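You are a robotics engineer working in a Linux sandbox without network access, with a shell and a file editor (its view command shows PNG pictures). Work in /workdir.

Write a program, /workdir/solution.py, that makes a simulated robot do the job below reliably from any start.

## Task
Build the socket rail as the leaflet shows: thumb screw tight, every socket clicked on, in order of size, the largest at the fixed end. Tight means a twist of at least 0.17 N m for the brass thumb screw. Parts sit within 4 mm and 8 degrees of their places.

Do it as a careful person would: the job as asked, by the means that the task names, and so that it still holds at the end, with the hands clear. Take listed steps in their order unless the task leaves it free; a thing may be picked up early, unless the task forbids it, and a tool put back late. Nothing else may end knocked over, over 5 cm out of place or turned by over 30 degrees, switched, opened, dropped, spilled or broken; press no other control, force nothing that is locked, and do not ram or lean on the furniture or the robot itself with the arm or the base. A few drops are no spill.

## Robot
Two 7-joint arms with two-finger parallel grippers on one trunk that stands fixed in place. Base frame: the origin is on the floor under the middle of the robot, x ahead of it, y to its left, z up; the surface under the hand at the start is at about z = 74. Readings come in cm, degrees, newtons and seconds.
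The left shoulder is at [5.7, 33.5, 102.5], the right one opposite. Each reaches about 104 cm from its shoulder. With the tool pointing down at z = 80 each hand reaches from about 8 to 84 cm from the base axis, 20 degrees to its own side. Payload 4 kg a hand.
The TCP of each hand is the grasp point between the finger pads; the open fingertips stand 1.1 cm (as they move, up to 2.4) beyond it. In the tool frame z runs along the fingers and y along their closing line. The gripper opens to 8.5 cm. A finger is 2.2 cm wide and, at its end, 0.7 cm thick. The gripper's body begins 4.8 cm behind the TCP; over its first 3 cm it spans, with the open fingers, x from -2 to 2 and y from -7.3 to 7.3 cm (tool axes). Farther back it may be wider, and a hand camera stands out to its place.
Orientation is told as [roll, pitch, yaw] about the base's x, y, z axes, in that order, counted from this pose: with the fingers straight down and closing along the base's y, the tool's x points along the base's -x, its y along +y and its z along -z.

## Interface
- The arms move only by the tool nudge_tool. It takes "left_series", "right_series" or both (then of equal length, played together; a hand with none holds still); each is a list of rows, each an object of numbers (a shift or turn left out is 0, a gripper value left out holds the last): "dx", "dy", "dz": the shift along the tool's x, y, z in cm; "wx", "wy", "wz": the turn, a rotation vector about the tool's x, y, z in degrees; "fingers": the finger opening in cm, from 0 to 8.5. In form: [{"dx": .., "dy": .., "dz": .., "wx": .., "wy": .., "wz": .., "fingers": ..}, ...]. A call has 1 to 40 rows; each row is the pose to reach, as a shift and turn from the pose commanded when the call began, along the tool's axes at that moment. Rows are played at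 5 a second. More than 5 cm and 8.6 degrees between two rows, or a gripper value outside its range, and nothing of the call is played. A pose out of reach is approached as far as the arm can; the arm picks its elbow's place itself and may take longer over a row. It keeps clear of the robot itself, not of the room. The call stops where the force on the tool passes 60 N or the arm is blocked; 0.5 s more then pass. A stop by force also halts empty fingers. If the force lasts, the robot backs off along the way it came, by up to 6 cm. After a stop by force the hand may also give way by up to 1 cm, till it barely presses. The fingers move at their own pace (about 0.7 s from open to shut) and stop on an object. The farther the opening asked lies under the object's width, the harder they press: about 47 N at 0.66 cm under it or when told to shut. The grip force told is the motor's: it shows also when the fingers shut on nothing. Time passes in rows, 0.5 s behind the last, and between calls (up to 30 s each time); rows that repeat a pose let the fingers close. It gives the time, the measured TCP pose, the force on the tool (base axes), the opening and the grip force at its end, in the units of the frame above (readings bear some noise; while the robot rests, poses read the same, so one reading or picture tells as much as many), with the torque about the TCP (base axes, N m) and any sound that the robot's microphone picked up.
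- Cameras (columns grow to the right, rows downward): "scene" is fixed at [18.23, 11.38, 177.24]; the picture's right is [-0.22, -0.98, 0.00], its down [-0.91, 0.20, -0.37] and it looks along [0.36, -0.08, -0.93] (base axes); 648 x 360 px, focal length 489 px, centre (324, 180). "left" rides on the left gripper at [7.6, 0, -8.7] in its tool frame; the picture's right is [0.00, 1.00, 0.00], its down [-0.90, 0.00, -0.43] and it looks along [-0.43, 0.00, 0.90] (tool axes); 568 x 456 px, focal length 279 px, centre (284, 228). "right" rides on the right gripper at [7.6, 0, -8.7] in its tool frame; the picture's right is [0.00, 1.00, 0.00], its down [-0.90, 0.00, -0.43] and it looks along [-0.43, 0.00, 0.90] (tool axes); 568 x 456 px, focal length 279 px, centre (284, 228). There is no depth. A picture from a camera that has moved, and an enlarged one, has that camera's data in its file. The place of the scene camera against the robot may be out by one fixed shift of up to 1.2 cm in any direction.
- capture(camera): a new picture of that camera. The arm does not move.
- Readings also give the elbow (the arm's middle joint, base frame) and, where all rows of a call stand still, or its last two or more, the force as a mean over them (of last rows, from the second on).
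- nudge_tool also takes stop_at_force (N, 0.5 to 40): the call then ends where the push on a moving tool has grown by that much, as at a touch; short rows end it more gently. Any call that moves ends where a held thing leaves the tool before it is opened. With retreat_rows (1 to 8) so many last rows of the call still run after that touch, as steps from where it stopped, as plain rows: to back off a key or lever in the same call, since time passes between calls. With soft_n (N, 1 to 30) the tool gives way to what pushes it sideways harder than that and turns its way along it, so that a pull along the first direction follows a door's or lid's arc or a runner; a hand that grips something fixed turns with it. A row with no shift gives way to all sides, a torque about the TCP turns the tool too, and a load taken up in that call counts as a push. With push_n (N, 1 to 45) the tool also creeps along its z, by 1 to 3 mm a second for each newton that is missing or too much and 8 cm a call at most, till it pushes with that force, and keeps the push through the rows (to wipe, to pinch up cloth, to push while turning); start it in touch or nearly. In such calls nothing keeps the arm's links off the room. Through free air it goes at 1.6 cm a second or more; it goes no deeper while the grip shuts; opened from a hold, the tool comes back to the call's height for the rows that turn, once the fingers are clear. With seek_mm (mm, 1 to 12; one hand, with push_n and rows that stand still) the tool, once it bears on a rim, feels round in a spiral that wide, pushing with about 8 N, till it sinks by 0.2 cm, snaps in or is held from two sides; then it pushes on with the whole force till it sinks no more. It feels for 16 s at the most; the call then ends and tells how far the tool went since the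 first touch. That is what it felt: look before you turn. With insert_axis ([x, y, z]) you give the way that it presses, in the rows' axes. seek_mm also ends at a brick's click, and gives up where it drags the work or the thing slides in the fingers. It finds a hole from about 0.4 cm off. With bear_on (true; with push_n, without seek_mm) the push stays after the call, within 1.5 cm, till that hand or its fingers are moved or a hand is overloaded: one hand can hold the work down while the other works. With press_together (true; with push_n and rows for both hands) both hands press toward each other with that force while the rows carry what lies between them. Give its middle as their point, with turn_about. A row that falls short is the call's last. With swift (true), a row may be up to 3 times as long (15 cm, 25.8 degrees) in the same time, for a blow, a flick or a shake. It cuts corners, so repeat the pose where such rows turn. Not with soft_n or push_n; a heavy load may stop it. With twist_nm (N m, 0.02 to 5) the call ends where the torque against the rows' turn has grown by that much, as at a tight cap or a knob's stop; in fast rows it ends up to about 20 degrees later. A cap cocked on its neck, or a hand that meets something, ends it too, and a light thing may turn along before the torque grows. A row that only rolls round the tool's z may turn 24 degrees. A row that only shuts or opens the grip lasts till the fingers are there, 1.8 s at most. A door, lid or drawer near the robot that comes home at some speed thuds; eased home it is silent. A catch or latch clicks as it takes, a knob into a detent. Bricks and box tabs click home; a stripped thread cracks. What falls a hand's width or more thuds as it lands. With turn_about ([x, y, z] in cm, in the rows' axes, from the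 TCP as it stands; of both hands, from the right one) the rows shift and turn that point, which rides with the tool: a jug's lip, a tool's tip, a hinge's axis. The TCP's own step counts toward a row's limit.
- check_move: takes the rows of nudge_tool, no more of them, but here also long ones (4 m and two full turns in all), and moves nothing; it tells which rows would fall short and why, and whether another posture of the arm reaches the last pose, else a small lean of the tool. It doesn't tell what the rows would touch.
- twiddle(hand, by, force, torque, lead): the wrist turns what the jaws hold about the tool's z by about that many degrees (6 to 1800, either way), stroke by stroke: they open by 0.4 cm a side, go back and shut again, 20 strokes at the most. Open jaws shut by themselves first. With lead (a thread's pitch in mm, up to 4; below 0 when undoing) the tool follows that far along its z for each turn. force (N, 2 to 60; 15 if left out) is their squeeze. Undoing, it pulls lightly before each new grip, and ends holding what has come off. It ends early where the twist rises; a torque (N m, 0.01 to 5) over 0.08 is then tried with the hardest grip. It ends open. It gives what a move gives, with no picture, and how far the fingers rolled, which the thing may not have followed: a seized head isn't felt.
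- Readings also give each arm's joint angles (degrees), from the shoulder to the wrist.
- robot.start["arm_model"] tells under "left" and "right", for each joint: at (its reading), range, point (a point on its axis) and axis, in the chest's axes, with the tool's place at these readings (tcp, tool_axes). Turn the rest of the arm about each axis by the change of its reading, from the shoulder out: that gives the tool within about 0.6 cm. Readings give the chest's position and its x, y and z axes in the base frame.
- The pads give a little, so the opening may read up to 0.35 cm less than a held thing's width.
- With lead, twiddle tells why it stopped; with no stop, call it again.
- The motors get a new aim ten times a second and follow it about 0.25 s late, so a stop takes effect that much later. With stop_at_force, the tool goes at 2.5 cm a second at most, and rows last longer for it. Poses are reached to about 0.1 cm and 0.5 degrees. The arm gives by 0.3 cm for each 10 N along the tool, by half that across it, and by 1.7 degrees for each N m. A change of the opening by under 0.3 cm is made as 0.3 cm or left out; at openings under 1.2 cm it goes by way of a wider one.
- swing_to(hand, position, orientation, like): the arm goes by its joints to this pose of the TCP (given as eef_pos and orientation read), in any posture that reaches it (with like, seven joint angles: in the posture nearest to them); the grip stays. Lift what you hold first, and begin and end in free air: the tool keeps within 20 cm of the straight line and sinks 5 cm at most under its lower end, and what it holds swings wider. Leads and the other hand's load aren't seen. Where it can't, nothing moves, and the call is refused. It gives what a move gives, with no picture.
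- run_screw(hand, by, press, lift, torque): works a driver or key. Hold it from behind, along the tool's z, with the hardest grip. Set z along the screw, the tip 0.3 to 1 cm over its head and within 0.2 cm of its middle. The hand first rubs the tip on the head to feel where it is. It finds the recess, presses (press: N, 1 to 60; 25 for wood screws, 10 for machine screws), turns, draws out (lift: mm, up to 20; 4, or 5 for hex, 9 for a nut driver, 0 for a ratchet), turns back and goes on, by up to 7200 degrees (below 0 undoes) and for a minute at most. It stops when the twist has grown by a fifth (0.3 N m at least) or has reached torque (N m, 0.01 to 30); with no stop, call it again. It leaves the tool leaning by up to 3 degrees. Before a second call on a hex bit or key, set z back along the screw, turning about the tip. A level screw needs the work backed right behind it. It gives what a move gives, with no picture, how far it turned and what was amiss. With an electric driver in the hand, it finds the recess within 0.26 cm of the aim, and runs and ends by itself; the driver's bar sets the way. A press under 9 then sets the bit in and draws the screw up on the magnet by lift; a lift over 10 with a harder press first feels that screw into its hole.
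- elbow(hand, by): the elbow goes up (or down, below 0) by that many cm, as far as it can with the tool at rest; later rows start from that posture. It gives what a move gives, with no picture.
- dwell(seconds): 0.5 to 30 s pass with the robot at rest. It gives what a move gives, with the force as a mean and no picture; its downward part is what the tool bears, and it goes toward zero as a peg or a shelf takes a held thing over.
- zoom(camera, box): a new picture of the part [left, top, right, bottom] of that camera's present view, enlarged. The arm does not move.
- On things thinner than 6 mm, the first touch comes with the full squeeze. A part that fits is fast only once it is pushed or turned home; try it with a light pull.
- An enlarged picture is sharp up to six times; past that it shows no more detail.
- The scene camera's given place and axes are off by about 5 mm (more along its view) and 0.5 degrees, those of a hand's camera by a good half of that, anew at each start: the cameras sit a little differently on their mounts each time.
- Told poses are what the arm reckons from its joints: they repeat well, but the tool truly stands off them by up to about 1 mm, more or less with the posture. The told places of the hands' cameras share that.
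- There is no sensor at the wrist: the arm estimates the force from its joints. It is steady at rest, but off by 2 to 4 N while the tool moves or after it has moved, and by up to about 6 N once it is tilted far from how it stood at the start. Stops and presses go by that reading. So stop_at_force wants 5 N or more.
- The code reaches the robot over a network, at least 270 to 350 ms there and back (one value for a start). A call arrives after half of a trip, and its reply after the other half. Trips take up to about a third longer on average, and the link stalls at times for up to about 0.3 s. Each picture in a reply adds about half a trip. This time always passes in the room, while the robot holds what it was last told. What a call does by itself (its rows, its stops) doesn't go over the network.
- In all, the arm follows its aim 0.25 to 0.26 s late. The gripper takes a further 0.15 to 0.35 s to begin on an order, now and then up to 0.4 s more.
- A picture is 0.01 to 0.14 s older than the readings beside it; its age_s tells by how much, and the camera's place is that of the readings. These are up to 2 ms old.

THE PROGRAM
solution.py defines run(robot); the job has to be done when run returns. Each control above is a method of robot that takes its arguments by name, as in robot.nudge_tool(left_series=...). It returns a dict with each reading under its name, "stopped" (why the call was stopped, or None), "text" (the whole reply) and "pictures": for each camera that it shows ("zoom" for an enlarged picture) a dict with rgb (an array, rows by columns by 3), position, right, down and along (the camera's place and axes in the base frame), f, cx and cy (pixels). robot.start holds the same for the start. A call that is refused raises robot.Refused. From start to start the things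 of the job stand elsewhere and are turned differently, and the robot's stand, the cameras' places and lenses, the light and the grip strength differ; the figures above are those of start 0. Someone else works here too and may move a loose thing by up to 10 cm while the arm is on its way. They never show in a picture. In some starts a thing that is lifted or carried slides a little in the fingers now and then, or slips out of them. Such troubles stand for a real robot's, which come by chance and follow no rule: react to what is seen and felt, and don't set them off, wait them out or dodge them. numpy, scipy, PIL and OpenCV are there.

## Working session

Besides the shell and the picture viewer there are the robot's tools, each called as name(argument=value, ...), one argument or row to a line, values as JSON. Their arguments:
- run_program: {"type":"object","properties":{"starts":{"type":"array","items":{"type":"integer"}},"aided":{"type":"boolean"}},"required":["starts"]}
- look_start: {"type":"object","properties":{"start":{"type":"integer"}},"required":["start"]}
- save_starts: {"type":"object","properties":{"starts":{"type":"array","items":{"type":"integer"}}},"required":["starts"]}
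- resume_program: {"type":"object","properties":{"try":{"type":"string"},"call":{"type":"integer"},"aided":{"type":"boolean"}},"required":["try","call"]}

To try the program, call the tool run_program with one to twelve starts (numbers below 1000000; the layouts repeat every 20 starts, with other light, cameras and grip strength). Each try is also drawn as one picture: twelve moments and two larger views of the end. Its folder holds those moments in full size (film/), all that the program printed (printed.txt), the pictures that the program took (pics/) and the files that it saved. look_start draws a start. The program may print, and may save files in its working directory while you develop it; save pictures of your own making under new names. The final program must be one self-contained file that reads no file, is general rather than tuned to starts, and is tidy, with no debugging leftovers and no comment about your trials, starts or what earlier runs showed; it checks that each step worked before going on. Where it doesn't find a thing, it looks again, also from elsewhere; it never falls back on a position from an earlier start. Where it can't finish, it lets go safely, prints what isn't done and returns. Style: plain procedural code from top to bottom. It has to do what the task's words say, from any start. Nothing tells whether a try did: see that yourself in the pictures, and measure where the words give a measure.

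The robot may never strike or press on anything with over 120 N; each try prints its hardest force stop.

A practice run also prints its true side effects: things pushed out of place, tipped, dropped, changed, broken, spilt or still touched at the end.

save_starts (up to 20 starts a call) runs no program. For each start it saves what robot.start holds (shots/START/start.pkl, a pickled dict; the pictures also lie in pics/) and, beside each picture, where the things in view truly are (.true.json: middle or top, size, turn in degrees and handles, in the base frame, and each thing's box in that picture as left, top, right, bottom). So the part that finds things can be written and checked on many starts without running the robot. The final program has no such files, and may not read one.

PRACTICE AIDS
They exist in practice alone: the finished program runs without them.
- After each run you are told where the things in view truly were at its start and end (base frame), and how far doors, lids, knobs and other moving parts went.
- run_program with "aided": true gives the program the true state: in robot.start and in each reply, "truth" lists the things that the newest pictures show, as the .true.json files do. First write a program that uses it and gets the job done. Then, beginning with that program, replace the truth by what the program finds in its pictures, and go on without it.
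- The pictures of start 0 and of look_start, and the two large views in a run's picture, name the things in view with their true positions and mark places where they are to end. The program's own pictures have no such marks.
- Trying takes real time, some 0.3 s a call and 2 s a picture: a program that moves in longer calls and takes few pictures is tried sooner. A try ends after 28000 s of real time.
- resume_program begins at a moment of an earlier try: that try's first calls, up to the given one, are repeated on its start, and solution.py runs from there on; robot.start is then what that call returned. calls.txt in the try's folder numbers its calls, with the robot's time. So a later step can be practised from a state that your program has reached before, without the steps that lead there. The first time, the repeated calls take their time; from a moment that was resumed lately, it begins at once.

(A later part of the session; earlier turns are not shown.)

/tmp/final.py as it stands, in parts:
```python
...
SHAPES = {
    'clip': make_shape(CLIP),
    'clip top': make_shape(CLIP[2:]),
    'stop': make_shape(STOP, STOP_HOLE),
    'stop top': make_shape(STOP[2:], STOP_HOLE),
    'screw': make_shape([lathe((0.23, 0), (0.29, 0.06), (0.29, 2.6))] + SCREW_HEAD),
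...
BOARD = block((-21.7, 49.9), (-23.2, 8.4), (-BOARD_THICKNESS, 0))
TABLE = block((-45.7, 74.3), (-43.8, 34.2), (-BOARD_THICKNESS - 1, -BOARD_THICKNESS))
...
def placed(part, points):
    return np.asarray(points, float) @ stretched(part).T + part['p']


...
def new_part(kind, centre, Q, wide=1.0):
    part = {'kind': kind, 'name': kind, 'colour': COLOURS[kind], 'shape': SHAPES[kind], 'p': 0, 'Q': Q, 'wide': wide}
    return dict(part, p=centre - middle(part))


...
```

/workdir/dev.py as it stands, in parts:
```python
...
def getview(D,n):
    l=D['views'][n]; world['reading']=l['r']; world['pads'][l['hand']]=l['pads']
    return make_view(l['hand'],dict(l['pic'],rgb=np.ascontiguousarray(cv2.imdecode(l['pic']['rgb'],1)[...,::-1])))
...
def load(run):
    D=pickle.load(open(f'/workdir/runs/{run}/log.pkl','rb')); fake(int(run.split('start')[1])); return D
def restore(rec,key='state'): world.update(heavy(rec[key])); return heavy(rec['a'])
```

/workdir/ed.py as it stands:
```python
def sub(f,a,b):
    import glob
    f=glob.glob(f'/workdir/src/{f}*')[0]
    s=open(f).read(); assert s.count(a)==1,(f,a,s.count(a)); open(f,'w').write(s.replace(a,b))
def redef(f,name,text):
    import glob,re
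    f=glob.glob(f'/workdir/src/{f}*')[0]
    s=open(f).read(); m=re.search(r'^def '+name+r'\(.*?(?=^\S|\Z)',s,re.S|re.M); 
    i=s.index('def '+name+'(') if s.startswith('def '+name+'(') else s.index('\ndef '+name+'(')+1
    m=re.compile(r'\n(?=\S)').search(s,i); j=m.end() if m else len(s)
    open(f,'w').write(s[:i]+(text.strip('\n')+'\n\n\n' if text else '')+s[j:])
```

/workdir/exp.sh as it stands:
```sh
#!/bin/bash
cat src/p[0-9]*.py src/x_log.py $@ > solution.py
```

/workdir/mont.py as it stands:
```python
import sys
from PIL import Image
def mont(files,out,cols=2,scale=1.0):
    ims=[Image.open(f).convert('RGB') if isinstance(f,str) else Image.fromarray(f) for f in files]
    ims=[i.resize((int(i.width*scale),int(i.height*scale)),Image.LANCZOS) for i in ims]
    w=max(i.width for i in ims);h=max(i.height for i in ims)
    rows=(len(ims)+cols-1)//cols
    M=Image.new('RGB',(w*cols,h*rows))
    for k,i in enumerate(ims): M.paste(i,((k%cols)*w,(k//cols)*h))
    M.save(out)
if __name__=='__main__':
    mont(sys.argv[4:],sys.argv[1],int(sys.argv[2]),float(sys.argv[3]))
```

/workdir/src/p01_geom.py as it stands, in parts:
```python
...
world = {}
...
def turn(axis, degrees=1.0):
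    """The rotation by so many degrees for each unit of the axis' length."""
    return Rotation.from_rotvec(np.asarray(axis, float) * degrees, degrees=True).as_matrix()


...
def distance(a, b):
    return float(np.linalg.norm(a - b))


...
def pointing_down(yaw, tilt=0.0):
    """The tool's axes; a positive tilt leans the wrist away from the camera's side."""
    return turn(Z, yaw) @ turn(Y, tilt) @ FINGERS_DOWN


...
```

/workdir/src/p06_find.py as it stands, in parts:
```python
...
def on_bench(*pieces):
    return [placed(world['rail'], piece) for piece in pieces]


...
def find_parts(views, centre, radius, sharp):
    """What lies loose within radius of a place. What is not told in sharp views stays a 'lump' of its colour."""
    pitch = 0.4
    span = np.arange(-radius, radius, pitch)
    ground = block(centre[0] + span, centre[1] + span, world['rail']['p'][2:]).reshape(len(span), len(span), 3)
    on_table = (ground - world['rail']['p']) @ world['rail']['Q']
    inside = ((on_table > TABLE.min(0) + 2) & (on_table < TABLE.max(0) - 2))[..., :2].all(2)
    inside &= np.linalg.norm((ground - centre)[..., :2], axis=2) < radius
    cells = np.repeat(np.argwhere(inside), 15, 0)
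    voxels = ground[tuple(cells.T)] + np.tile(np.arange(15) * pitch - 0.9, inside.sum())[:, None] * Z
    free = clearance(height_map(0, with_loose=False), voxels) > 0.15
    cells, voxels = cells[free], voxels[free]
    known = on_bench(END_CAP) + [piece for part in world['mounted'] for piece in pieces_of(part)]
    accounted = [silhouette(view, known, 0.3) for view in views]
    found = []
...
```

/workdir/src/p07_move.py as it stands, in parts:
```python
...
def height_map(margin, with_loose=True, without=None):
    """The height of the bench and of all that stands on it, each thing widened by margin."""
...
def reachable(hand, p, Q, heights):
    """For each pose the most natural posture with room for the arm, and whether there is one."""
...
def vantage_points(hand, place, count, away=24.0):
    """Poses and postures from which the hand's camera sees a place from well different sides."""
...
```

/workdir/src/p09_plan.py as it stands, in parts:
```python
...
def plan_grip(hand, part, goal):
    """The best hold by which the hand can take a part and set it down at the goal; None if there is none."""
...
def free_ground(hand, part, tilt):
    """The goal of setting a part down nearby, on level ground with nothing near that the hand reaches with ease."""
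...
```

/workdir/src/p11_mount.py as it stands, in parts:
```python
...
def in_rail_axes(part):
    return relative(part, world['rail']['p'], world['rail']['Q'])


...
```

```bash
cd /workdir && grep -n "mount_screw" runs/020_start160/trace.txt | head; awk '/> mount_screw/{f=1} f' runs/020_start160/trace.txt | grep -v "^ *view" | cut -c1-230 | head -130
```

```text
198:> mount_screw #162 screw
264:> mount_screw #228 screw
304:> mount_screw #271 screw
421:> mount_screw #422 screw
498:> mount_screw #540 screw
575:> mount_screw #658 screw
652:> mount_screw #776 screw
729:> mount_screw #894 screw
> mount_screw #162 screw
 > plan_grip #162 right <screw [ 51.92 -31.56  76.59] t90 m0.77/0.00> {tilt 0}
  = None 0.1s
 > make_handy #162 <screw [ 51.92 -31.56  76.59] t90 m0.77/0.00> right
  > plan_grip #162 right <screw [ 51.92 -31.56  76.59] t90 m0.77/0.00> {tilt 90}
   = <screw [2.6  0.   1.52] t90 m0.77/0.00 right w0.58 o1.9 c1.7> 0.2s
  > grasp #162 <screw [ 51.92 -31.56  76.59] t90 m0.77/0.00> <screw [2.6  0.   1.52] t90 m0.77/0.00 right w0.58 o1.9 c1.7>
   > refit #163 right <screw [ 51.92 -31.56  76.59] t90 m0.77/0.00>
    = <screw [ 51.93 -31.57  76.59] t90 m0.74/0.00> [ 0.01 -0.01 -0.  ]
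   #165 nudge r  [ 49.51 -32.47  84.67] [   0.    -0.1 -160.4] F [-0.4 -0.6  1.1] Mz 0.13 w 1.92
   #166 nudge r {'stop_at_force': 8} [ 49.48 -32.45  81.09] [   0.    -0.2 -160.4] F [0.  0.7 1.3] Mz 0.21 w 1.92
   #167 nudge r {'stop_at_force': 8} [ 49.46 -32.46  78.09] [   0.    -0.2 -160.4] F [ 1.2 -1.2  0.6] Mz 0.16 w 1.92
   #168 nudge r  [ 49.47 -32.46  78.11] [   0.    -0.1 -160.4] F [ 1.1 -1.2  0.6] Mz 0.16 w 0.57
  #169 nudge r  [ 49.51 -32.41  81.64] [   0.    -0.1 -160.4] F [ 0.2 -1.1 -1.3] Mz 0.03 w 0.57
  > set_down #169 {tilt 90}
   #172 nudge r {'stop_at_force': 8} [ 58.93 -33.67  79.03] [ -0.1  -0.1 -90.1] F [2.2 0.5 0.1] Mz 0.09 w 0.51
   #173 nudge r {'stop_at_force': 6} [ 59.07 -33.56  78.11] [  0.4   0.3 -90.1] F [ 0.8 -0.9  1.1] Mz 0.07 w 0.51 stopped in row 5 (right hand): the force on the tool changed by as much as was asked; the commanded pose now l
   #174 nudge r  [ 59.06 -33.55  78.17] [  0.4   0.3 -90.1] F [ 0.6 -0.9  0.4] Mz 0.0 w 0.51
   #175 nudge r  [ 59.06 -33.56  78.18] [  0.4   0.3 -89.6] F [ 1.  -1.4  1.1] Mz 0.02 w 1.89
   #176 nudge r {'stop_at_force': 20} [ 59.   -33.57  84.72] [  0.4   0.3 -89.6] F [ 0.3 -1.3 -0.1] Mz -0.01 w 1.89
   > look_at #176 [ 59.   -31.    76.46]
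    #177 nudge r  [ 58.99 -33.58  84.67] [  0.4   0.3 -89.6] F [ 0.3 -1.3  0.1] Mz -0.01 w 8.52
    = <screw [ 58.52 -31.01  76.59] t90 m0.74/0.00>
 > plan_grip #183 right <screw [ 58.52 -31.01  76.59] t90 m0.74/0.00> {tilt 0}
  = <screw [ 0.14 -0.    1.63] t135 m0.74/0.00 right w2.44 o3.7 c1.5> 0.1s
 > grasp #183 <screw [ 58.52 -31.01  76.59] t90 m0.74/0.00> <screw [ 0.14 -0.    1.63] t135 m0.74/0.00 right w2.44 o3.7 c1.5>
  > refit #185 right <screw [ 58.52 -31.01  76.59] t90 m0.74/0.00>
   = <screw [ 58.51 -30.95  76.59] t90 m0.57/0.00> [0.   0.06 0.  ]
  #187 nudge r  [ 58.5  -29.79  84.15] [-0.2 44.7 92. ] F [ 0.3  1.  -1.1] Mz 0.01 w 3.75
  #188 nudge r {'stop_at_force': 8} [ 58.4  -29.66  80.66] [-0.1 44.7 92.1] F [-1.7 -0.5 -0.1] Mz 0.24 w 3.75
  #189 nudge r {'stop_at_force': 8} [ 58.48 -29.73  77.65] [ 0.4 44.7 92.4] F [ 1.  -0.5  0. ] Mz -0.05 w 3.75
  #190 nudge r  [ 58.47 -29.71  77.68] [ 0.4 44.6 92.4] F [ 0.8 -0.4  0.5] Mz -0.03 w 2.43
 #191 nudge r  [ 58.47 -29.7   81.15] [ 0.4 44.6 92.4] F [ 2.5 -1.  -0.9] Mz -0.26 w 2.43
 #194 SETBACK the screw slipped out of the fingers {} [ -9.3 -11.3  -0.6 121.4  -0.2  70.1  53.8] [ 36.2  53.8  -1.7  75.1  37.6  75.6 -27.6]
 #194 dwell r  [ 56.1  -17.2   83.86] [  38.6  -10.8 -156.3] F [ 0.4 -0.4 -2.9] Mz -0.01 w 0.0
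 #194 SETBACK the screw slipped out of the fingers {'position': array([ 55.5, -15.2,  84. ]), 'like': array([ 42.7,  54.7,   0.8,  77.6,  42. ,  75. , -19.8])} [ -9.3 -11.3  -0.6 121.4  -0.2  70.1  53.8] [ 36.2  53.8  -1.7  75.1  
 !! the screw slipped out of the fingers
> make_safe #194
 #195 nudge r  [ 56.1  -17.2   83.85] [  38.6  -10.8 -156.3] F [ 0.4 -0.4 -2.8] Mz -0.02 w 0.81
 #196 nudge r {'stop_at_force': 20} [ 53.96 -13.8   89.  ] [  38.5  -10.8 -156.2] F [0.5 0.2 0.2] Mz 0.04 w 0.81
> look_at #196 [ 56.4  -18.19  76.7 ]
 #197 nudge r  [ 53.98 -13.84  88.97] [  38.6  -10.8 -156.3] F [0.6 0.2 0.2] Mz 0.05 w 8.52
 =
> take_stock #203
 > survey #222 [{} {} {}]
 > look_at #222 [ 57.87 -31.26  77.03]
  = <screw [ 57.89 -31.35  76.6 ] t73 m0.75/0.00>
> mount_screw #228 screw
 > plan_grip #228 right <screw [ 57.89 -31.35  76.6 ] t73 m0.75/0.00> {tilt 0}
  = <screw [0.1  0.   1.66] t150 m0.75/0.00 right w2.44 o3.7 c0.8> 0.1s
 > grasp #228 <screw [ 57.89 -31.35  76.6 ] t73 m0.75/0.00> <screw [0.1  0.   1.66] t150 m0.75/0.00 right w2.44 o3.7 c0.8>
  > refit #229 right <screw [ 57.89 -31.35  76.6 ] t73 m0.75/0.00>
   = <screw [ 57.88 -31.32  76.6 ] t73 m0.73/0.00> [-0.01  0.02  0.  ]
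  #231 nudge r  [ 57.54 -32.49  84.28] [   0.4   43.3 -107.7] F [ 1.  -1.   0.6] Mz 0.07 w 3.72
  #232 nudge r {'stop_at_force': 8} [ 57.47 -32.49  80.69] [  -0.4   43.2 -108.3] F [-0.1 -1.5  3.6] Mz 0.01 w 3.72
  #233 nudge r {'stop_at_force': 8} [ 57.5  -32.47  77.73] [  -0.1   43.7 -108.4] F [ 2.5 -1.9  3.1] Mz 0.37 w 3.72
  #234 nudge r  [ 57.51 -32.48  77.77] [  -0.1   43.7 -108.4] F [ 2.4 -2.   3.5] Mz 0.37 w 2.43
 #235 nudge r  [ 57.43 -32.44  81.31] [  -0.1   43.6 -108.4] F [ 1.7 -3.7  0.6] Mz 0.2 w 2.43
 #238 SETBACK the screw slipped out of the fingers {} [ -6.6 -11.5   1.5 121.6   0.3  69.9  53. ] [-10.3  40.    1.9 102.5 -48.9  43.1  92.5]
 #238 dwell r  [ 57.14 -27.68  83.04] [ -14.2   27.1 -140.9] F [ 0.6 -2.7  0.7] Mz 0.25 w 0.0
 #238 SETBACK the screw slipped out of the fingers {'position': array([ 55.6, -18.7,  84.4]), 'like': array([ -4.9,  42.2,  -0.8,  97.7, -47. ,  51.3,  18.1])} [ -6.6 -11.5   1.5 121.6   0.3  69.9  53. ] [-10.3  40.    1.9 102.5 -
 !! the screw slipped out of the fingers
> make_safe #238
 #239 nudge r  [ 57.14 -27.68  83.04] [ -14.2   27.1 -140.9] F [ 0.6 -2.7  0.7] Mz 0.26 w 0.81
 #240 nudge r {'stop_at_force': 20} [ 58.2  -28.71  89.43] [ -14.2   27.  -140.9] F [ 0.5 -2.   1.2] Mz 0.11 w 0.81
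> look_at #240 [ 57.51 -26.84  76.7 ]
 #241 nudge r  [ 58.22 -28.69  89.35] [ -14.2   27.1 -140.9] F [ 0.7 -2.3  0.8] Mz 0.08 w 8.52
 =
> take_stock #247
 > survey #265 [{} {} {}]
 > look_at #265 [ 55.24 -19.9   76.65]
  = <screw [ 55.24 -19.87  76.66] t74 m0.71/0.00>
> mount_screw #271 screw
 > make_handy #271 <screw [ 55.24 -19.87  76.66] t74 m0.71/0.00> right
  > plan_grip #271 right <screw [ 55.24 -19.87  76.66] t74 m0.71/0.00> {tilt 90}
   = <screw [ 0.19 -0.    1.94] t105 m0.71/0.00 right w2.44 o3.7 c-0.2> 0.2s
  > grasp #271 <screw [ 55.24 -19.87  76.66] t74 m0.71/0.00> <screw [ 0.19 -0.    1.94] t105 m0.71/0.00 right w2.44 o3.7 c-0.2>
   > refit #272 right <screw [ 55.24 -19.87  76.66] t74 m0.71/0.00>
    = <screw [ 55.26 -19.86  76.66] t74 m0.48/0.00> [ 0.02  0.01 -0.  ]
   #274 nudge r  [ 55.16 -19.77  85.13] [  0.   -1.5 143.3] F [ 1.5 -1.1  0.1] Mz 0.05 w 3.75
   #275 nudge r {'stop_at_force': 8} [ 55.15 -19.76  81.55] [  0.   -1.6 143.3] F [ 2.7 -1.3 -0.7] Mz 0.19 w 3.75
   #276 nudge r {'stop_at_force': 8} [ 55.11 -19.81  78.66] [  0.   -1.6 143.3] F [ 1.  -2.1  0.5] Mz 0.05 w 3.75
   #277 nudge r  [ 55.12 -19.8   78.69] [ -0.3  -1.1 143.3] F [ 0.4 -1.8  0.9] Mz 0.06 w 2.49
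  #278 nudge r  [ 55.13 -19.82  82.14] [ -0.3  -1.1 143.3] F [ 0.7  0.5 -0.1] Mz -0.1 w 2.49
  > set_down #278 {tilt 90}
   #281 nudge r {'stop_at_force': 8} [ 56.68 -22.85  79.32] [ -0.1  15.  119.9] F [ 0.9 -1.   1. ] Mz 0.11 w 2.49
   #282 nudge r {'stop_at_force': 6} [ 56.6  -22.87  78.5 ] [  0.1  15.1 120. ] F [-0.4 -0.3  5.5] Mz 0.01 w 2.49
   #283 nudge r  [ 56.59 -22.87  78.5 ] [  0.   15.1 120.3] F [1.5 0.3 1.1] Mz 0.01 w 3.72
   #284 nudge r {'stop_at_force': 20} [ 56.66 -22.87  84.81] [  0.   15.  120.3] F [2.7 1.4 0.3] Mz -0.17 w 3.72
   > look_at #284 [ 57.   -23.5   76.46]
    #285 nudge r  [ 56.67 -22.87  84.78] [  0.   15.  120.3] F [2.8 1.4 0.3] Mz -0.16 w 8.52
    = <screw [ 57.42 -23.23  76.61] t90 m0.74/0.00>
 > plan_grip #291 right <screw [ 57.42 -23.23  76.61] t90 m0.74/0.00> {tilt 0}
  = <screw [0.14 0.   1.63] t135 m0.74/0.00 right w2.44 o3.7 c1.5> 0.1s
 > grasp #291 <screw [ 57.42 -23.23  76.61] t90 m0.74/0.00> <screw [0.14 0.   1.63] t135 m0.74/0.00 right w2.44 o3.7 c1.5>
  > refit #293 right <screw [ 57.42 -23.23  76.61] t90 m0.74/0.00>
   = <screw [ 57.41 -23.2   76.61] t90 m0.68/0.00> [-0.01  0.03  0.  ]
  #295 nudge r  [ 56.8  -22.15  84.16] [ -0.1  45.3 121.1] F [ 0.9 -0.7 -1.6] Mz 0.01 w 3.75
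  #296 nudge r {'stop_at_force': 8} [ 56.73 -22.14  80.71] [ -0.1  45.3 121.2] F [ 0.2 -1.6  0.6] Mz 0.2 w 3.75
  #297 nudge r {'stop_at_force': 8} [ 56.73 -22.13  77.65] [ -0.1  45.3 121.2] F [ 0.3 -1.5 -1.9] Mz 0.21 w 3.75
  #298 nudge r  [ 56.72 -22.14  77.67] [ -0.1  45.3 120.6] F [ 0.  -1.7 -0.3] Mz 0.15 w 2.43
 #299 nudge r  [ 56.74 -22.2   81.16] [ -0.1  45.2 120.6] F [ 0.3 -0.9 -2. ] Mz 0.01 w 2.43
 #302 SETBACK the screw slipped out of the fingers {} [ -7.7 -11.4   0.8 121.4   0.   70.1  53.7] [ 31.8  43.2  -6.1  93.8  44.1  52.8 -40.8]
 #302 dwell r  [ 55.57 -16.05  83.42] [  29.1    4.9 -152.8] F [ 2.3 -0.4  0.3] Mz 0.05 w 0.0
 #302 SETBACK the screw slipped out of the fingers {'position': array([ 54.5, -12.5,  84.1]), 'like': array([ 48. ,  45.3,   1.2, 100.5,  60.5,  52.8, -18.6])} [ -7.7 -11.4   0.8 121.4   0.   70.1  53.7] [ 31.8  43.2  -6.1  93.8  
 !! the screw slipped out of the fingers
> make_safe #302
 #303 nudge r  [ 55.57 -16.05  83.42] [  29.1    4.9 -152.8] F [ 2.2 -0.4  0.2] Mz 0.05 w 0.81
 #304 nudge r {'stop_at_force': 20} [ 54.21 -13.2   89.17] [  29.1    4.9 -152.8] F [ 1.8  0.3 -1. ] Mz -0.19 w 0.81
> look_at #304 [ 56.17 -16.64  76.7 ]
 #305 nudge r  [ 54.22 -13.22  89.14] [  29.1    4.8 -152.8] F [ 1.8  0.3 -1. ] Mz -0.19 w 8.52
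 =
> take_stock #311
 > survey #329 [{} {} {}]
 > survey #369 [{} {} {}]
 > look_at #369 [ 49.33 -17.44  77.08]
  = <stop [ 49.28 -17.51  76.58] t0 m0.70/0.00>
 > look_at #376 [60.33 11.5  77.02]
  = <socket 13 [60.7  10.99 76.37] t89 m0.78/0.00>
 > look_at #384 [62.17 20.13 77.62]
  = <socket 19 [62.21 20.15 77.11] t0 m0.83/0.00>
 > look_at #390 [62.14 26.66 77.69]
  = <socket 24 [62.22 26.74 77.16] t0 m0.80/0.00> <socket 10 [64.48 32.04 76.3 ] t90 m0.71/0.00>
 > look_at #396 [68.74 20.09 77.59]
  = <socket 15 [68.81 20.16 77.12] t0 m0.79/0.00>
 > look_at #402 [70.11  8.29 77.65]
  = <socket 22 [70.1   8.36 77.17] t0 m0.80/0.00>
 > look_at #410 [69.27 34.84 77.43]
  = <socket 21 [69.91 35.88 76.78] t90 m0.72/0.00> <socket 10 [64.48 32.05 76.32] t91 m0.80/0.00>
 > look_at #416 [60.18 39.07 75.84]
```

View /workdir/runs/020_start160/film.png

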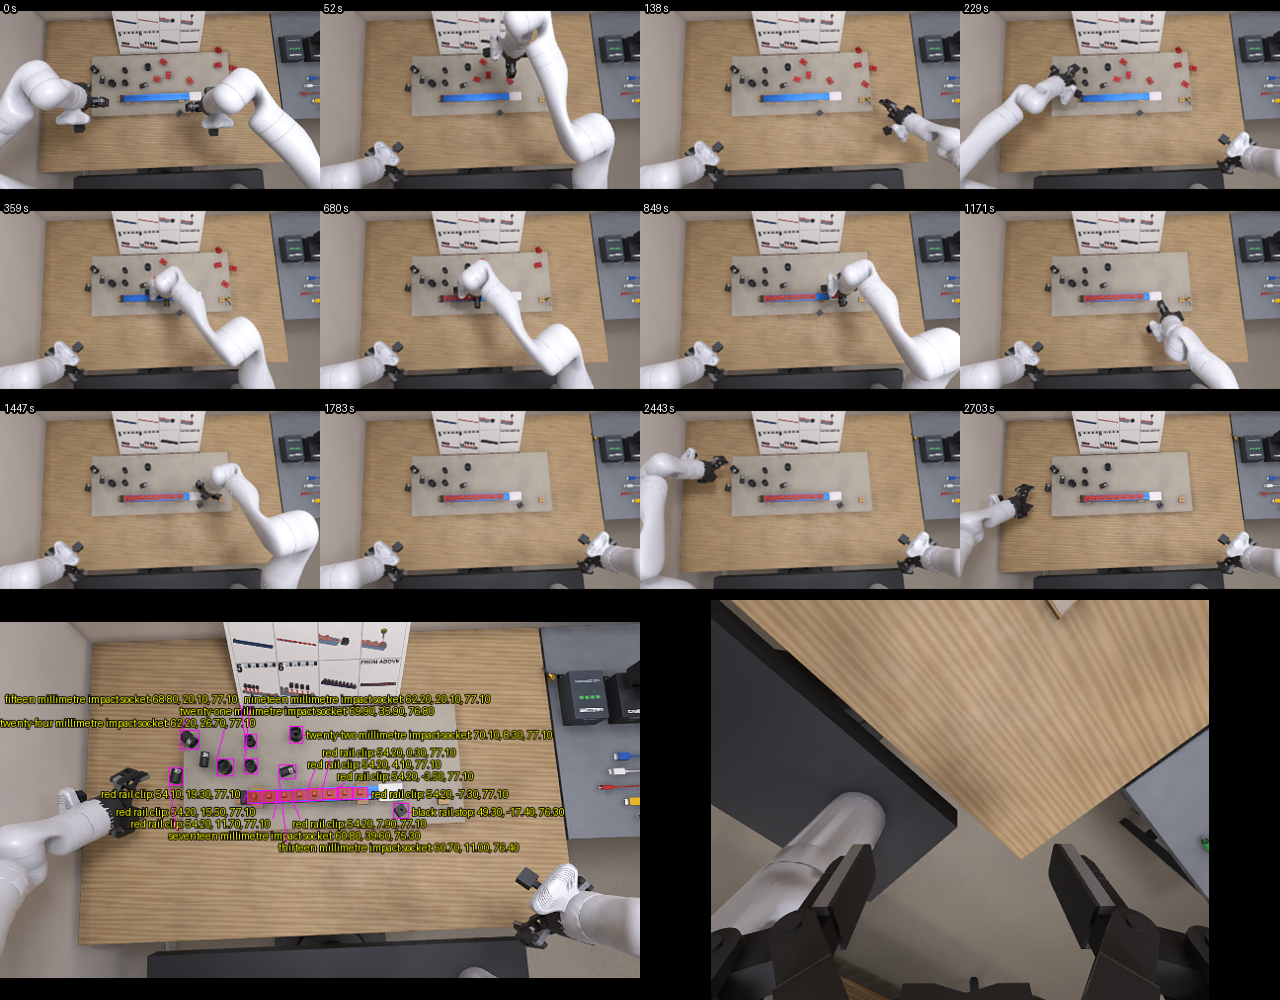

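```bash
cd /workdir && cat dev.py && cat offl.py && ls runs/020_start160/film runs/020_start160/pics | head -30; tail -5 runs/020_start160/calls.txt | cut -c1-200
```

```text
import pickle,glob,json,time,os,sys
for f in sorted(glob.glob('/workdir/src/p[0-9]*.py')): exec(compile(open(f).read(),f,'exec'))
from mont import mont
np.set_printoptions(precision=2,suppress=True,linewidth=170)
def overlay(v,parts,k=1,gam=.7,wire=()):
    im=cv2.resize((255*(v['rgb']/255.)**gam).astype('uint8'),None,fx=k,fy=k,interpolation=cv2.INTER_CUBIC)
    for pt in (parts if isinstance(parts,list) else [parts]):
        s=seen_edges(v,pt)
        for u,o in zip(s['pixels'],s['outline']): cv2.circle(im,tuple(np.round(((u+.5)*k-.5)*8).astype(int)),6,(0,255,0) if o else (0,200,255),-1,cv2.LINE_AA,3)
    for pc in wire:
        m=cv2.resize(silhouette(v,[pc]).astype('uint8'),None,fx=k,fy=k,interpolation=0); cv2.drawContours(im,cv2.findContours(m,cv2.RETR_LIST,1)[0],-1,(255,0,255),1)
    return im
def truth_of(s):
    T={}
    for f in glob.glob(f'/workdir/shots/{s%20}/pics/*.true.json'):
        for t in json.load(open(f))['things']: T[tuple(t['centre'])]=t
    return list(T.values())
class FakeRobot:
    Refused=RuntimeError
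def fake(s):
    R=FakeRobot(); R.start=pickle.load(open(f'/workdir/shots/{s%20}/start.pkl','rb'))
    world.clear(); world.update(robot=R,reading=R.start,arms={h:make_arm(R.start,h) for h in HANDS},pads={h:dict(p=np.zeros(3),Q=np.eye(3)) for h in HANDS},parts=[],mounted=[],held=None,rail=None,refused=[],misgrips=[],clicked=False); world['parked']={h:reading(h,'joint angles') for h in HANDS}
def lview(l):
    world['reading']=l['r']; return make_view(l['hand'],l['pic'])
def maskim(v):
    im=(v['rgb']*.6).astype('uint8')
    for c,col in (('red',(255,0,0)),('blue',(0,80,255)),('brass',(255,255,0)),('dark',(0,255,0))):
        m=colour_mask(v,c); im[m]=im[m]//2+np.array(col,'uint8')//2
    im[v['clear']==0]=v['rgb'][v['clear']==0]//2+np.array([60,0,90],'uint8')
    return im
def desc(p): return f"{p['kind']:6s} {middle(p)} tilt {tilt_of(p):4.0f} d {2.8*p.get('wide',1):.2f} m {p.get('match',0):.2f} {p.get('detail',0):.2f} {'' if p.get('legible',True) else 'ILLEGIBLE'}"
def compare(s,parts,verbose=True):
    T=truth_of(s); out=[]
    for p in parts:
        t=min(T,key=lambda t:np.linalg.norm(middle(p)-t['centre'])); d=np.linalg.norm(middle(p)-t['centre'])
        bad=p['kind']=='lump' or (d<2 and (p['kind'] not in t['name'] or d>.5 or abs(t['tilt']-tilt_of(p))>15)) or p.get('match',0)<.65
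        if verbose or bad: print('  ','BAD' if bad else '   ',desc(p),*(('|',t['name'][:12],round(d,2),t['tilt']) if d<2 else ()))
    print('  counts',{k:sum(p['kind']==k for p in parts) for k in list(COLOURS)+['lump']})
def loadlog(run):
    D=pickle.load(open(f'/workdir/runs/{run}/log.pkl','rb')); s=int(run.split('start')[1]); fake(s)
    for n in D['notes']:
        if n[0]=='rail': world['rail']=dict(p=n[1],Q=n[2],shape=SHAPES['rail'],colour=None)
    return D,s
def getview(D,n):
    l=D['views'][n]; world['reading']=l['r']; world['pads'][l['hand']]=l['pads']
    return make_view(l['hand'],dict(l['pic'],rgb=np.ascontiguousarray(cv2.imdecode(l['pic']['rgb'],1)[...,::-1])))
def heavy(p):
    if isinstance(p,dict):
        p={k:heavy(v) for k,v in p.items()}
        if p.get('shape_name'): p['shape']=SHAPES[p['shape_name']]
        return p
    return [heavy(x) for x in p] if isinstance(p,list) else p
def load(run):
    D=pickle.load(open(f'/workdir/runs/{run}/log.pkl','rb')); fake(int(run.split('start')[1])); return D
def restore(rec,key='state'): world.update(heavy(rec[key])); return heavy(rec['a'])
exec(open('/workdir/dev.py').read())
from PIL import Image
def picview(run,n,hand,width=8.52):
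    f=glob.glob(f'/workdir/runs/{run}/pics/{n:03d}_*.json')[0]; pic={k:np.array(v) if isinstance(v,list) else v for k,v in json.load(open(f)).items()}
    pic['rgb']=np.array(Image.open(f[:-4]+'png').convert('RGB')); world['reading']=dict(world['reading'],**{hand+'_grip_width':width})
    return make_view(hand,pic)
def rebuild(run):
    s=int(run.split('start')[1]); fake(s); fs=sorted(os.path.basename(f)[:-5] for f in glob.glob(f'/workdir/runs/{run}/pics/*.json')); fs=sorted(fs,key=lambda f:int(f.split('_')[0]))[3:]
    ns=[int(f.split('_')[0]) for f in fs]
    for h,k in (('left',0),('right',2)):
        vs=[picview(run,n,h) for n in ns[k:k+2]]; world['pads'][h]=calibrate(vs)
    views=[picview(run,n,f.split('_')[1]) for n,f in zip(ns[4:12],fs[4:12])]
    world['rail']=find_rail(views)
    views=[picview(run,n,'left' if i<2 else 'right') for i,n in enumerate(ns[12:17])]
    world['rail']=fit(views, world['rail'], [0.3, 0.25, 0.2, 0.15, 0.1, 0.08, 0.06], held=LEVEL, slack=0.03)
runs/020_start160/film:
00_0s.png
01_52s.png
02_138s.png
03_229s.png
04_359s.png
05_680s.png
06_849s.png
07_1171s.png
08_1447s.png
09_1783s.png
10_2443s.png
11_2703s.png

runs/020_start160/pics:
1001_zoom.json
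1001_zoom.png
1003_zoom.json
1003_zoom.png
1005_zoom.json
1005_zoom.png
1008_zoom.json
1008_zoom.png
1010_zoom.json
1010_zoom.png
1013_zoom.json
1013_zoom.png
1015_zoom.json
1015_zoom.png
1017_zoom.json
1307 2695.4 s zoom
1308 2698.7 s swing_to
1309 2699.0 s zoom
1310 2702.6 s swing_to
1311 2702.9 s zoom
```

```bash
cd /workdir && cat > t44.py <<'E'
exec(open('dev.py').read())
import re
src=open('src/p06_find.py').read()
for run in sys.argv[1:]:
    D=load(run); N=D['notes']
    S=[r for r in N if r['f']=='survey']
    print(run,[(r['n'],r['v0']) for r in S])
    for r in S[-2:]:
        prev=max([x['v1'] for x in N if x['v1']<=r['v0'] and x['f'] in('look_at','survey','make_safe','refit')]+[0])
        ks=[k for k in range(max(prev,r['v0']-18),r['v0'])]
        restore(r)
        for margin in (2,0.3,-1):
            exec(src.replace('TABLE.min(0) + 2','TABLE.min(0) + %s'%margin).replace('TABLE.max(0) - 2','TABLE.max(0) - %s'%margin))
            views=[getview(D,k) for k in ks]
            lumps=find_parts(views, placed(world['rail'], [14, -5, 0]), 65, False)
            out=[l for l in lumps if not ((in_rail_axes(l)['p']>BOARD.min(0)-5)&(in_rail_axes(l)['p']<BOARD.max(0)+5))[:2].all()]
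            print(' ',len(ks),'views margin',margin,len(lumps),[(l['colour'],l['p'].round(1).tolist(),round(l['volume'],1)) for l in out])
    print(on_bench(TABLE)[0].min(0),on_bench(TABLE)[0].max(0))
E
python t44.py 020_start160 019_start292
```

```text
020_start160 [(18, 8), (222, 80), (265, 95), (329, 114), (369, 132), (447, 167), (487, 185), (565, 220), (605, 238), (683, 273), (723, 291), (801, 326), (841, 344)]Traceback (most recent call last):
  File "/workdir/t44.py", line 15, in <module>
    lumps=find_parts(views, placed(world['rail'], [14, -5, 0]), 65, False)
  File "<string>", line 139, in find_parts
  File "/workdir/src/p07_move.py", line 10, in height_map
    pieces += pieces_of(part)
              ~~~~~~~~~^^^^^^
  File "/workdir/src/p02_shapes.py", line 97, in pieces_of
    return [placed(part, piece) for piece in part['shape']['pieces']]
                                             ~~~~^^^^^^^^^
KeyError: 'shape'
```

```bash
cd /workdir && sed -i 's/^        restore(r)$/        restore(r); world["mounted"]=[dict(m,shape=m.get("shape") or SHAPES["clip top"]) for m in world["mounted"]]/' t44.py && python t44.py 020_start160 019_start292
```

```text
020_start160 [(18, 8), (222, 80), (265, 95), (329, 114), (369, 132), (447, 167), (487, 185), (565, 220), (605, 238), (683, 273), (723, 291), (801, 326), (841, 344)]
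  0 views margin 2 0 []
  0 views margin 0.3 0 []
  0 views margin -1 0 []
  0 views margin 2 0 []
  0 views margin 0.3 0 []
  0 views margin -1 0 []
[ 19.93 -58.07  73.04] [98.05 62.01 74.04]
019_start292 [(28, 12), (409, 111), (504, 137), (572, 167), (672, 214), (747, 247), (853, 297), (921, 327), (1027, 377), (1103, 410), (1209, 460), (1285, 493), (1393, 543), (1469, 576)]
  0 views margin 2 0 []
  0 views margin 0.3 0 []
  0 views margin -1 0 []
  0 views margin 2 0 []
  0 views margin 0.3 0 []
  0 views margin -1 0 []
[ 24.96 -52.96  72.96] [102.96  67.03  73.96]
```

```bash
cd /workdir && sed -i "s/for x in N if x\['v1'\]<=r\['v0'\] and/for x in N if x is not r and x['v1']<=r['v0'] and/" t44.py && python t44.py 020_start160 019_start292
```

```text
020_start160 [(18, 8), (222, 80), (265, 95), (329, 114), (369, 132), (447, 167), (487, 185), (565, 220), (605, 238), (683, 273), (723, 291), (801, 326), (841, 344)]
  8 views margin 2 10 []
  8 views margin 0.3 10 []
  8 views margin -1 10 []
  18 views margin 2 10 []
  18 views margin 0.3 10 []
  18 views margin -1 10 []
[ 19.93 -58.07  73.04] [98.05 62.01 74.04]
019_start292 [(28, 12), (409, 111), (504, 137), (572, 167), (672, 214), (747, 247), (853, 297), (921, 327), (1027, 377), (1103, 410), (1209, 460), (1285, 493), (1393, 543), (1469, 576)]
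  8 views margin 2 27 [('dark', [51.0, -34.0, 75.9], np.float64(20.3)), ('dark', [27.5, -14.9, 77.6], np.float64(3.6))]
  8 views margin 0.3 27 [('dark', [51.0, -34.0, 75.9], np.float64(20.3)), ('dark', [26.6, -15.1, 76.0], np.float64(11.5))]
  8 views margin -1 27 [('dark', [51.0, -34.0, 75.9], np.float64(20.3)), ('dark', [26.6, -15.1, 76.0], np.float64(12.1))]
  18 views margin 2 24 [('red', [45.6, -11.5, 76.0], np.float64(40.8)), ('red', [45.6, 5.7, 76.0], np.float64(40.3)), ('dark', [51.0, -34.1, 75.8], np.float64(20.4))]
  18 views margin 0.3 25 [('red', [45.6, -11.5, 76.0], np.float64(40.8)), ('red', [45.6, 5.7, 76.0], np.float64(40.3)), ('dark', [51.0, -34.1, 75.8], np.float64(20.4)), ('dark', [26.3, -15.3, 75.7], np.float64(11.7))]
  18 views margin -1 25 [('red', [45.6, -11.5, 76.0], np.float64(40.8)), ('red', [45.6, 5.7, 76.0], np.float64(40.3)), ('dark', [51.0, -34.1, 75.8], np.float64(20.4)), ('dark', [26.2, -15.3, 75.6], np.float64(12.7))]
[ 24.96 -52.96  72.96] [102.96  67.03  73.96]
```

```bash
cd /workdir && cat > t45.py <<'E'
exec(open('dev.py').read())
D=load('019_start292'); N=D['notes']
r=[r for r in N if r['f']=='survey'][-1]; restore(r); world['parts']=[p for p in world['parts'] if p['kind']!='lump']
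world['parked']['left']=reachable('left',np.array([[27.,36,102]]),pointing_down(135)[None],height_map(2))[0][0]
world['reading']=dict(world['reading'],right_grip_width=8.5)
for x,y in ((21.5,-15),(25.6,-15),(25.6,0),(25.6,-35),(30,-5),(60,-52),(75,-52),(90,-40),(100,-30)):
    pl=np.array([x,y,75.2]); v=vantage_points('right',pl,3); res=[]
    for yaw in (0,45,90,135):
        part=new_part('socket',pl,turn(Z,yaw)@turn(Y,90),2.35/2.8); part['name']='socket 13'
        world['parts'].insert(0,part); ok=[]
        for tilt in (0,90,None):
            h=plan_grip('right',part,free_ground('right',part,tilt)); ok.append(int(bool(h)))
        world['parts'].pop(0); res.append(ok)
    print(x,y,len(v),res)
E
python t45.py; grep -n "look_at #.* \[ *2[5-8]" -A12 runs/019_start292/trace.txt | cut -c1-200 | head -40
```

```text
21.5 -15 3 [[0, 0, 0], [0, 0, 0], [0, 0, 0], [0, 0, 0]]
25.6 -15 3 [[0, 0, 0], [0, 0, 0], [0, 0, 0], [0, 0, 0]]
25.6 0 3 [[0, 0, 0], [0, 0, 0], [0, 0, 0], [0, 0, 0]]
25.6 -35 3 [[1, 1, 1], [1, 1, 1], [1, 1, 1], [0, 1, 1]]
30 -5 3 [[1, 1, 1], [1, 1, 1], [1, 1, 1], [0, 1, 1]]
60 -52 3 [[1, 1, 1], [1, 1, 1], [1, 1, 1], [1, 1, 1]]
75 -52 3 [[0, 1, 1], [0, 1, 1], [1, 1, 1], [1, 1, 1]]
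90 -40 3 [[0, 1, 1], [0, 1, 1], [0, 1, 1], [1, 1, 1]]
100 -30 3 [[0, 1, 1], [0, 0, 1], [0, 1, 1], [0, 0, 1]]
584: > look_at #511 [ 27.47 -14.95  77.49]
585-  view 140
586-  view 141
587-  view 142
588-  =
589- > look_at #517 [70.87 38.33 78.82]
590-  view 143
591-  view 144
592-  view 145
593-  = <socket 21 [71.88 41.09 76.8 ] t90 m0.81/0.00> <socket 10 [72.7  33.6  76.36] t90 m0.78/0.00> <lump [73.06 43.81 74.74] t0 m0.00/0.00>
594- TRUTH  <socket 21 [71.88 41.09 76.8 ] t90 m0.81/0.00> twenty-one mil 91 d 0.10
595- > look_at #526 [73.06 43.81 74.74]
596-  view 146
--
722: > look_at #686 [ 27.45 -14.95  77.46]
723-  view 220
724-  view 221
725-  view 222
726-  =
727- > look_at #692 [70.91 38.34 78.85]
728-  view 223
729-  view 224
730-  view 225
731-  = <socket 21 [71.88 41.07 76.79] t90 m0.80/0.00> <socket 10 [72.71 33.59 76.34] t90 m0.78/0.00> <lump [73.13 43.76 74.79] t0 m0.00/0.00>
732- TRUTH  <socket 21 [71.88 41.07 76.79] t90 m0.80/0.00> twenty-one mil 91 d 0.09
733- > look_at #701 [73.13 43.76 74.79]
734-  view 226
--
859: > look_at #860 [ 27.47 -14.95  77.52]
860-  view 300
861-  view 301
862-  view 302
863-  =
864- > look_at #866 [71.06 38.38 78.83]
865-  view 303
866-  view 304
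867-  view 305
868-  = <socket 21 [71.88 41.09 76.77] t90 m0.78/0.00> <socket 10 [72.71 33.59 76.33] t90 m0.79/0.00> <lump [73.1  43.79 74.8 ] t0 m0.00/0.00>
869- TRUTH  <socket 21 [71.88 41.09 76.77] t90 m0.78/0.00> twenty-one mil 91 d 0.07
870- > look_at #875 [73.1  43.79 74.8 ]
```

```bash
cd /workdir && cat > t46.py <<'E'
exec(open('dev.py').read())
src=open('src/p06_find.py').read()
run=sys.argv[1]
D=load(run); N=D['notes']
S=[r for r in N if r['f']=='survey']
for r in S[:3]:
    prev=max([x['v1'] for x in N if x is not r and x['v1']<=r['v0'] and x['f'] in('look_at','survey','make_safe','refit')]+[4])
    ks=[k for k in range(max(prev,r['v0']-18),r['v0']) if D['views'][k]['pic']['f']<400]
    restore(r); world["mounted"]=[dict(m,shape=m.get("shape") or SHAPES["clip top"]) for m in world["mounted"]]
    res=[]
    views=[getview(D,k) for k in ks]
    for margin in (2,0.5):
        exec(src.replace('TABLE.min(0) + 2','TABLE.min(0) + %s'%margin).replace('TABLE.max(0) - 2','TABLE.max(0) - %s'%margin))
        res.append(find_parts(views, placed(world['rail'], [14, -5, 0]), 65, False))
    print(run,len(ks),len(res[0]),len(res[1]),[(l['colour'],l['p'].round(1).tolist(),round(float(l['volume']),1)) for l in res[1] if min(distance(l['p'],m['p']) for m in res[0])>1])
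E
nproc; ls -d runs/01[46]_* runs/019_* | xargs -n1 basename | OMP_NUM_THREADS=1 xargs -P 4 -n1 python t46.py 2>&1 | cut -c1-200
```

```text
2
014_start22 8 22 22 []
014_start25 8 19 19 []
014_start25 8 18 18 []
014_start24 8 19 19 []
014_start24 8 0 0 []
014_start24 0 0 0 []
016_start43 8 22 22 []
014_start39 8 22 22 []
014_start39 8 19 19 []
014_start39 8 2 2 []
016_start46 8 25 25 []
016_start41 8 21 21 []
016_start41 8 1 1 []
016_start49 8 20 20 []
016_start47 8 22 22 []
016_start48 8 22 22 []
016_start48 8 12 12 []
016_start54 8 22 22 []
016_start55 8 21 21 []
016_start56 8 20 20 []
016_start57 8 23 23 []
016_start53 8 22 22 []
016_start53 8 11 11 []
016_start53 18 10 10 []
016_start58 8 23 23 []
019_start204 8 19 19 []
019_start204 8 19 19 []
019_start204 8 20 20 []
019_start160 8 22 22 []
019_start160 8 20 20 []
019_start160 8 21 21 []
019_start225 8 19 19 []
019_start225 8 19 19 []
019_start225 8 20 20 []
019_start182 8 22 22 []
019_start182 8 21 21 []
019_start182 8 21 21 []
019_start250 8 20 20 []
019_start250 8 21 21 []
019_start250 8 21 21 []
019_start292 8 24 24 []
019_start292 8 27 27 []
019_start292 8 26 26 [('dark', [26.6, -15.1, 76.0], 11.6)]
019_start341 8 21 21 []
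019_start341 8 22 22 []
019_start341 8 22 22 []
019_start386 8 23 23 []
019_start386 8 22 22 []
019_start386 8 22 22 []
```

```bash
cd /workdir && python - <<'E'
from ed import *
sub('p06', "inside = ((on_table > TABLE.min(0) + 2) & (on_table < TABLE.max(0) - 2))[..., :2].all(2)", "inside = ((on_table > TABLE.min(0) + 0.5) & (on_table < TABLE.max(0) - 0.5))[..., :2].all(2)")
E
cat src/p[0-9]*.py > bak/final_g.py && rm -rf bak/src_g && cp -r src bak/src_g && python -c "
import importlib.util as u; s=u.spec_from_file_location('s','bak/final_g.py'); m=u.module_from_spec(s); s.loader.exec_module(m); print('ok')" && awk 'length>120' bak/final_g.py | wc -l && ./exp.sh
```

```text
ok
0
```

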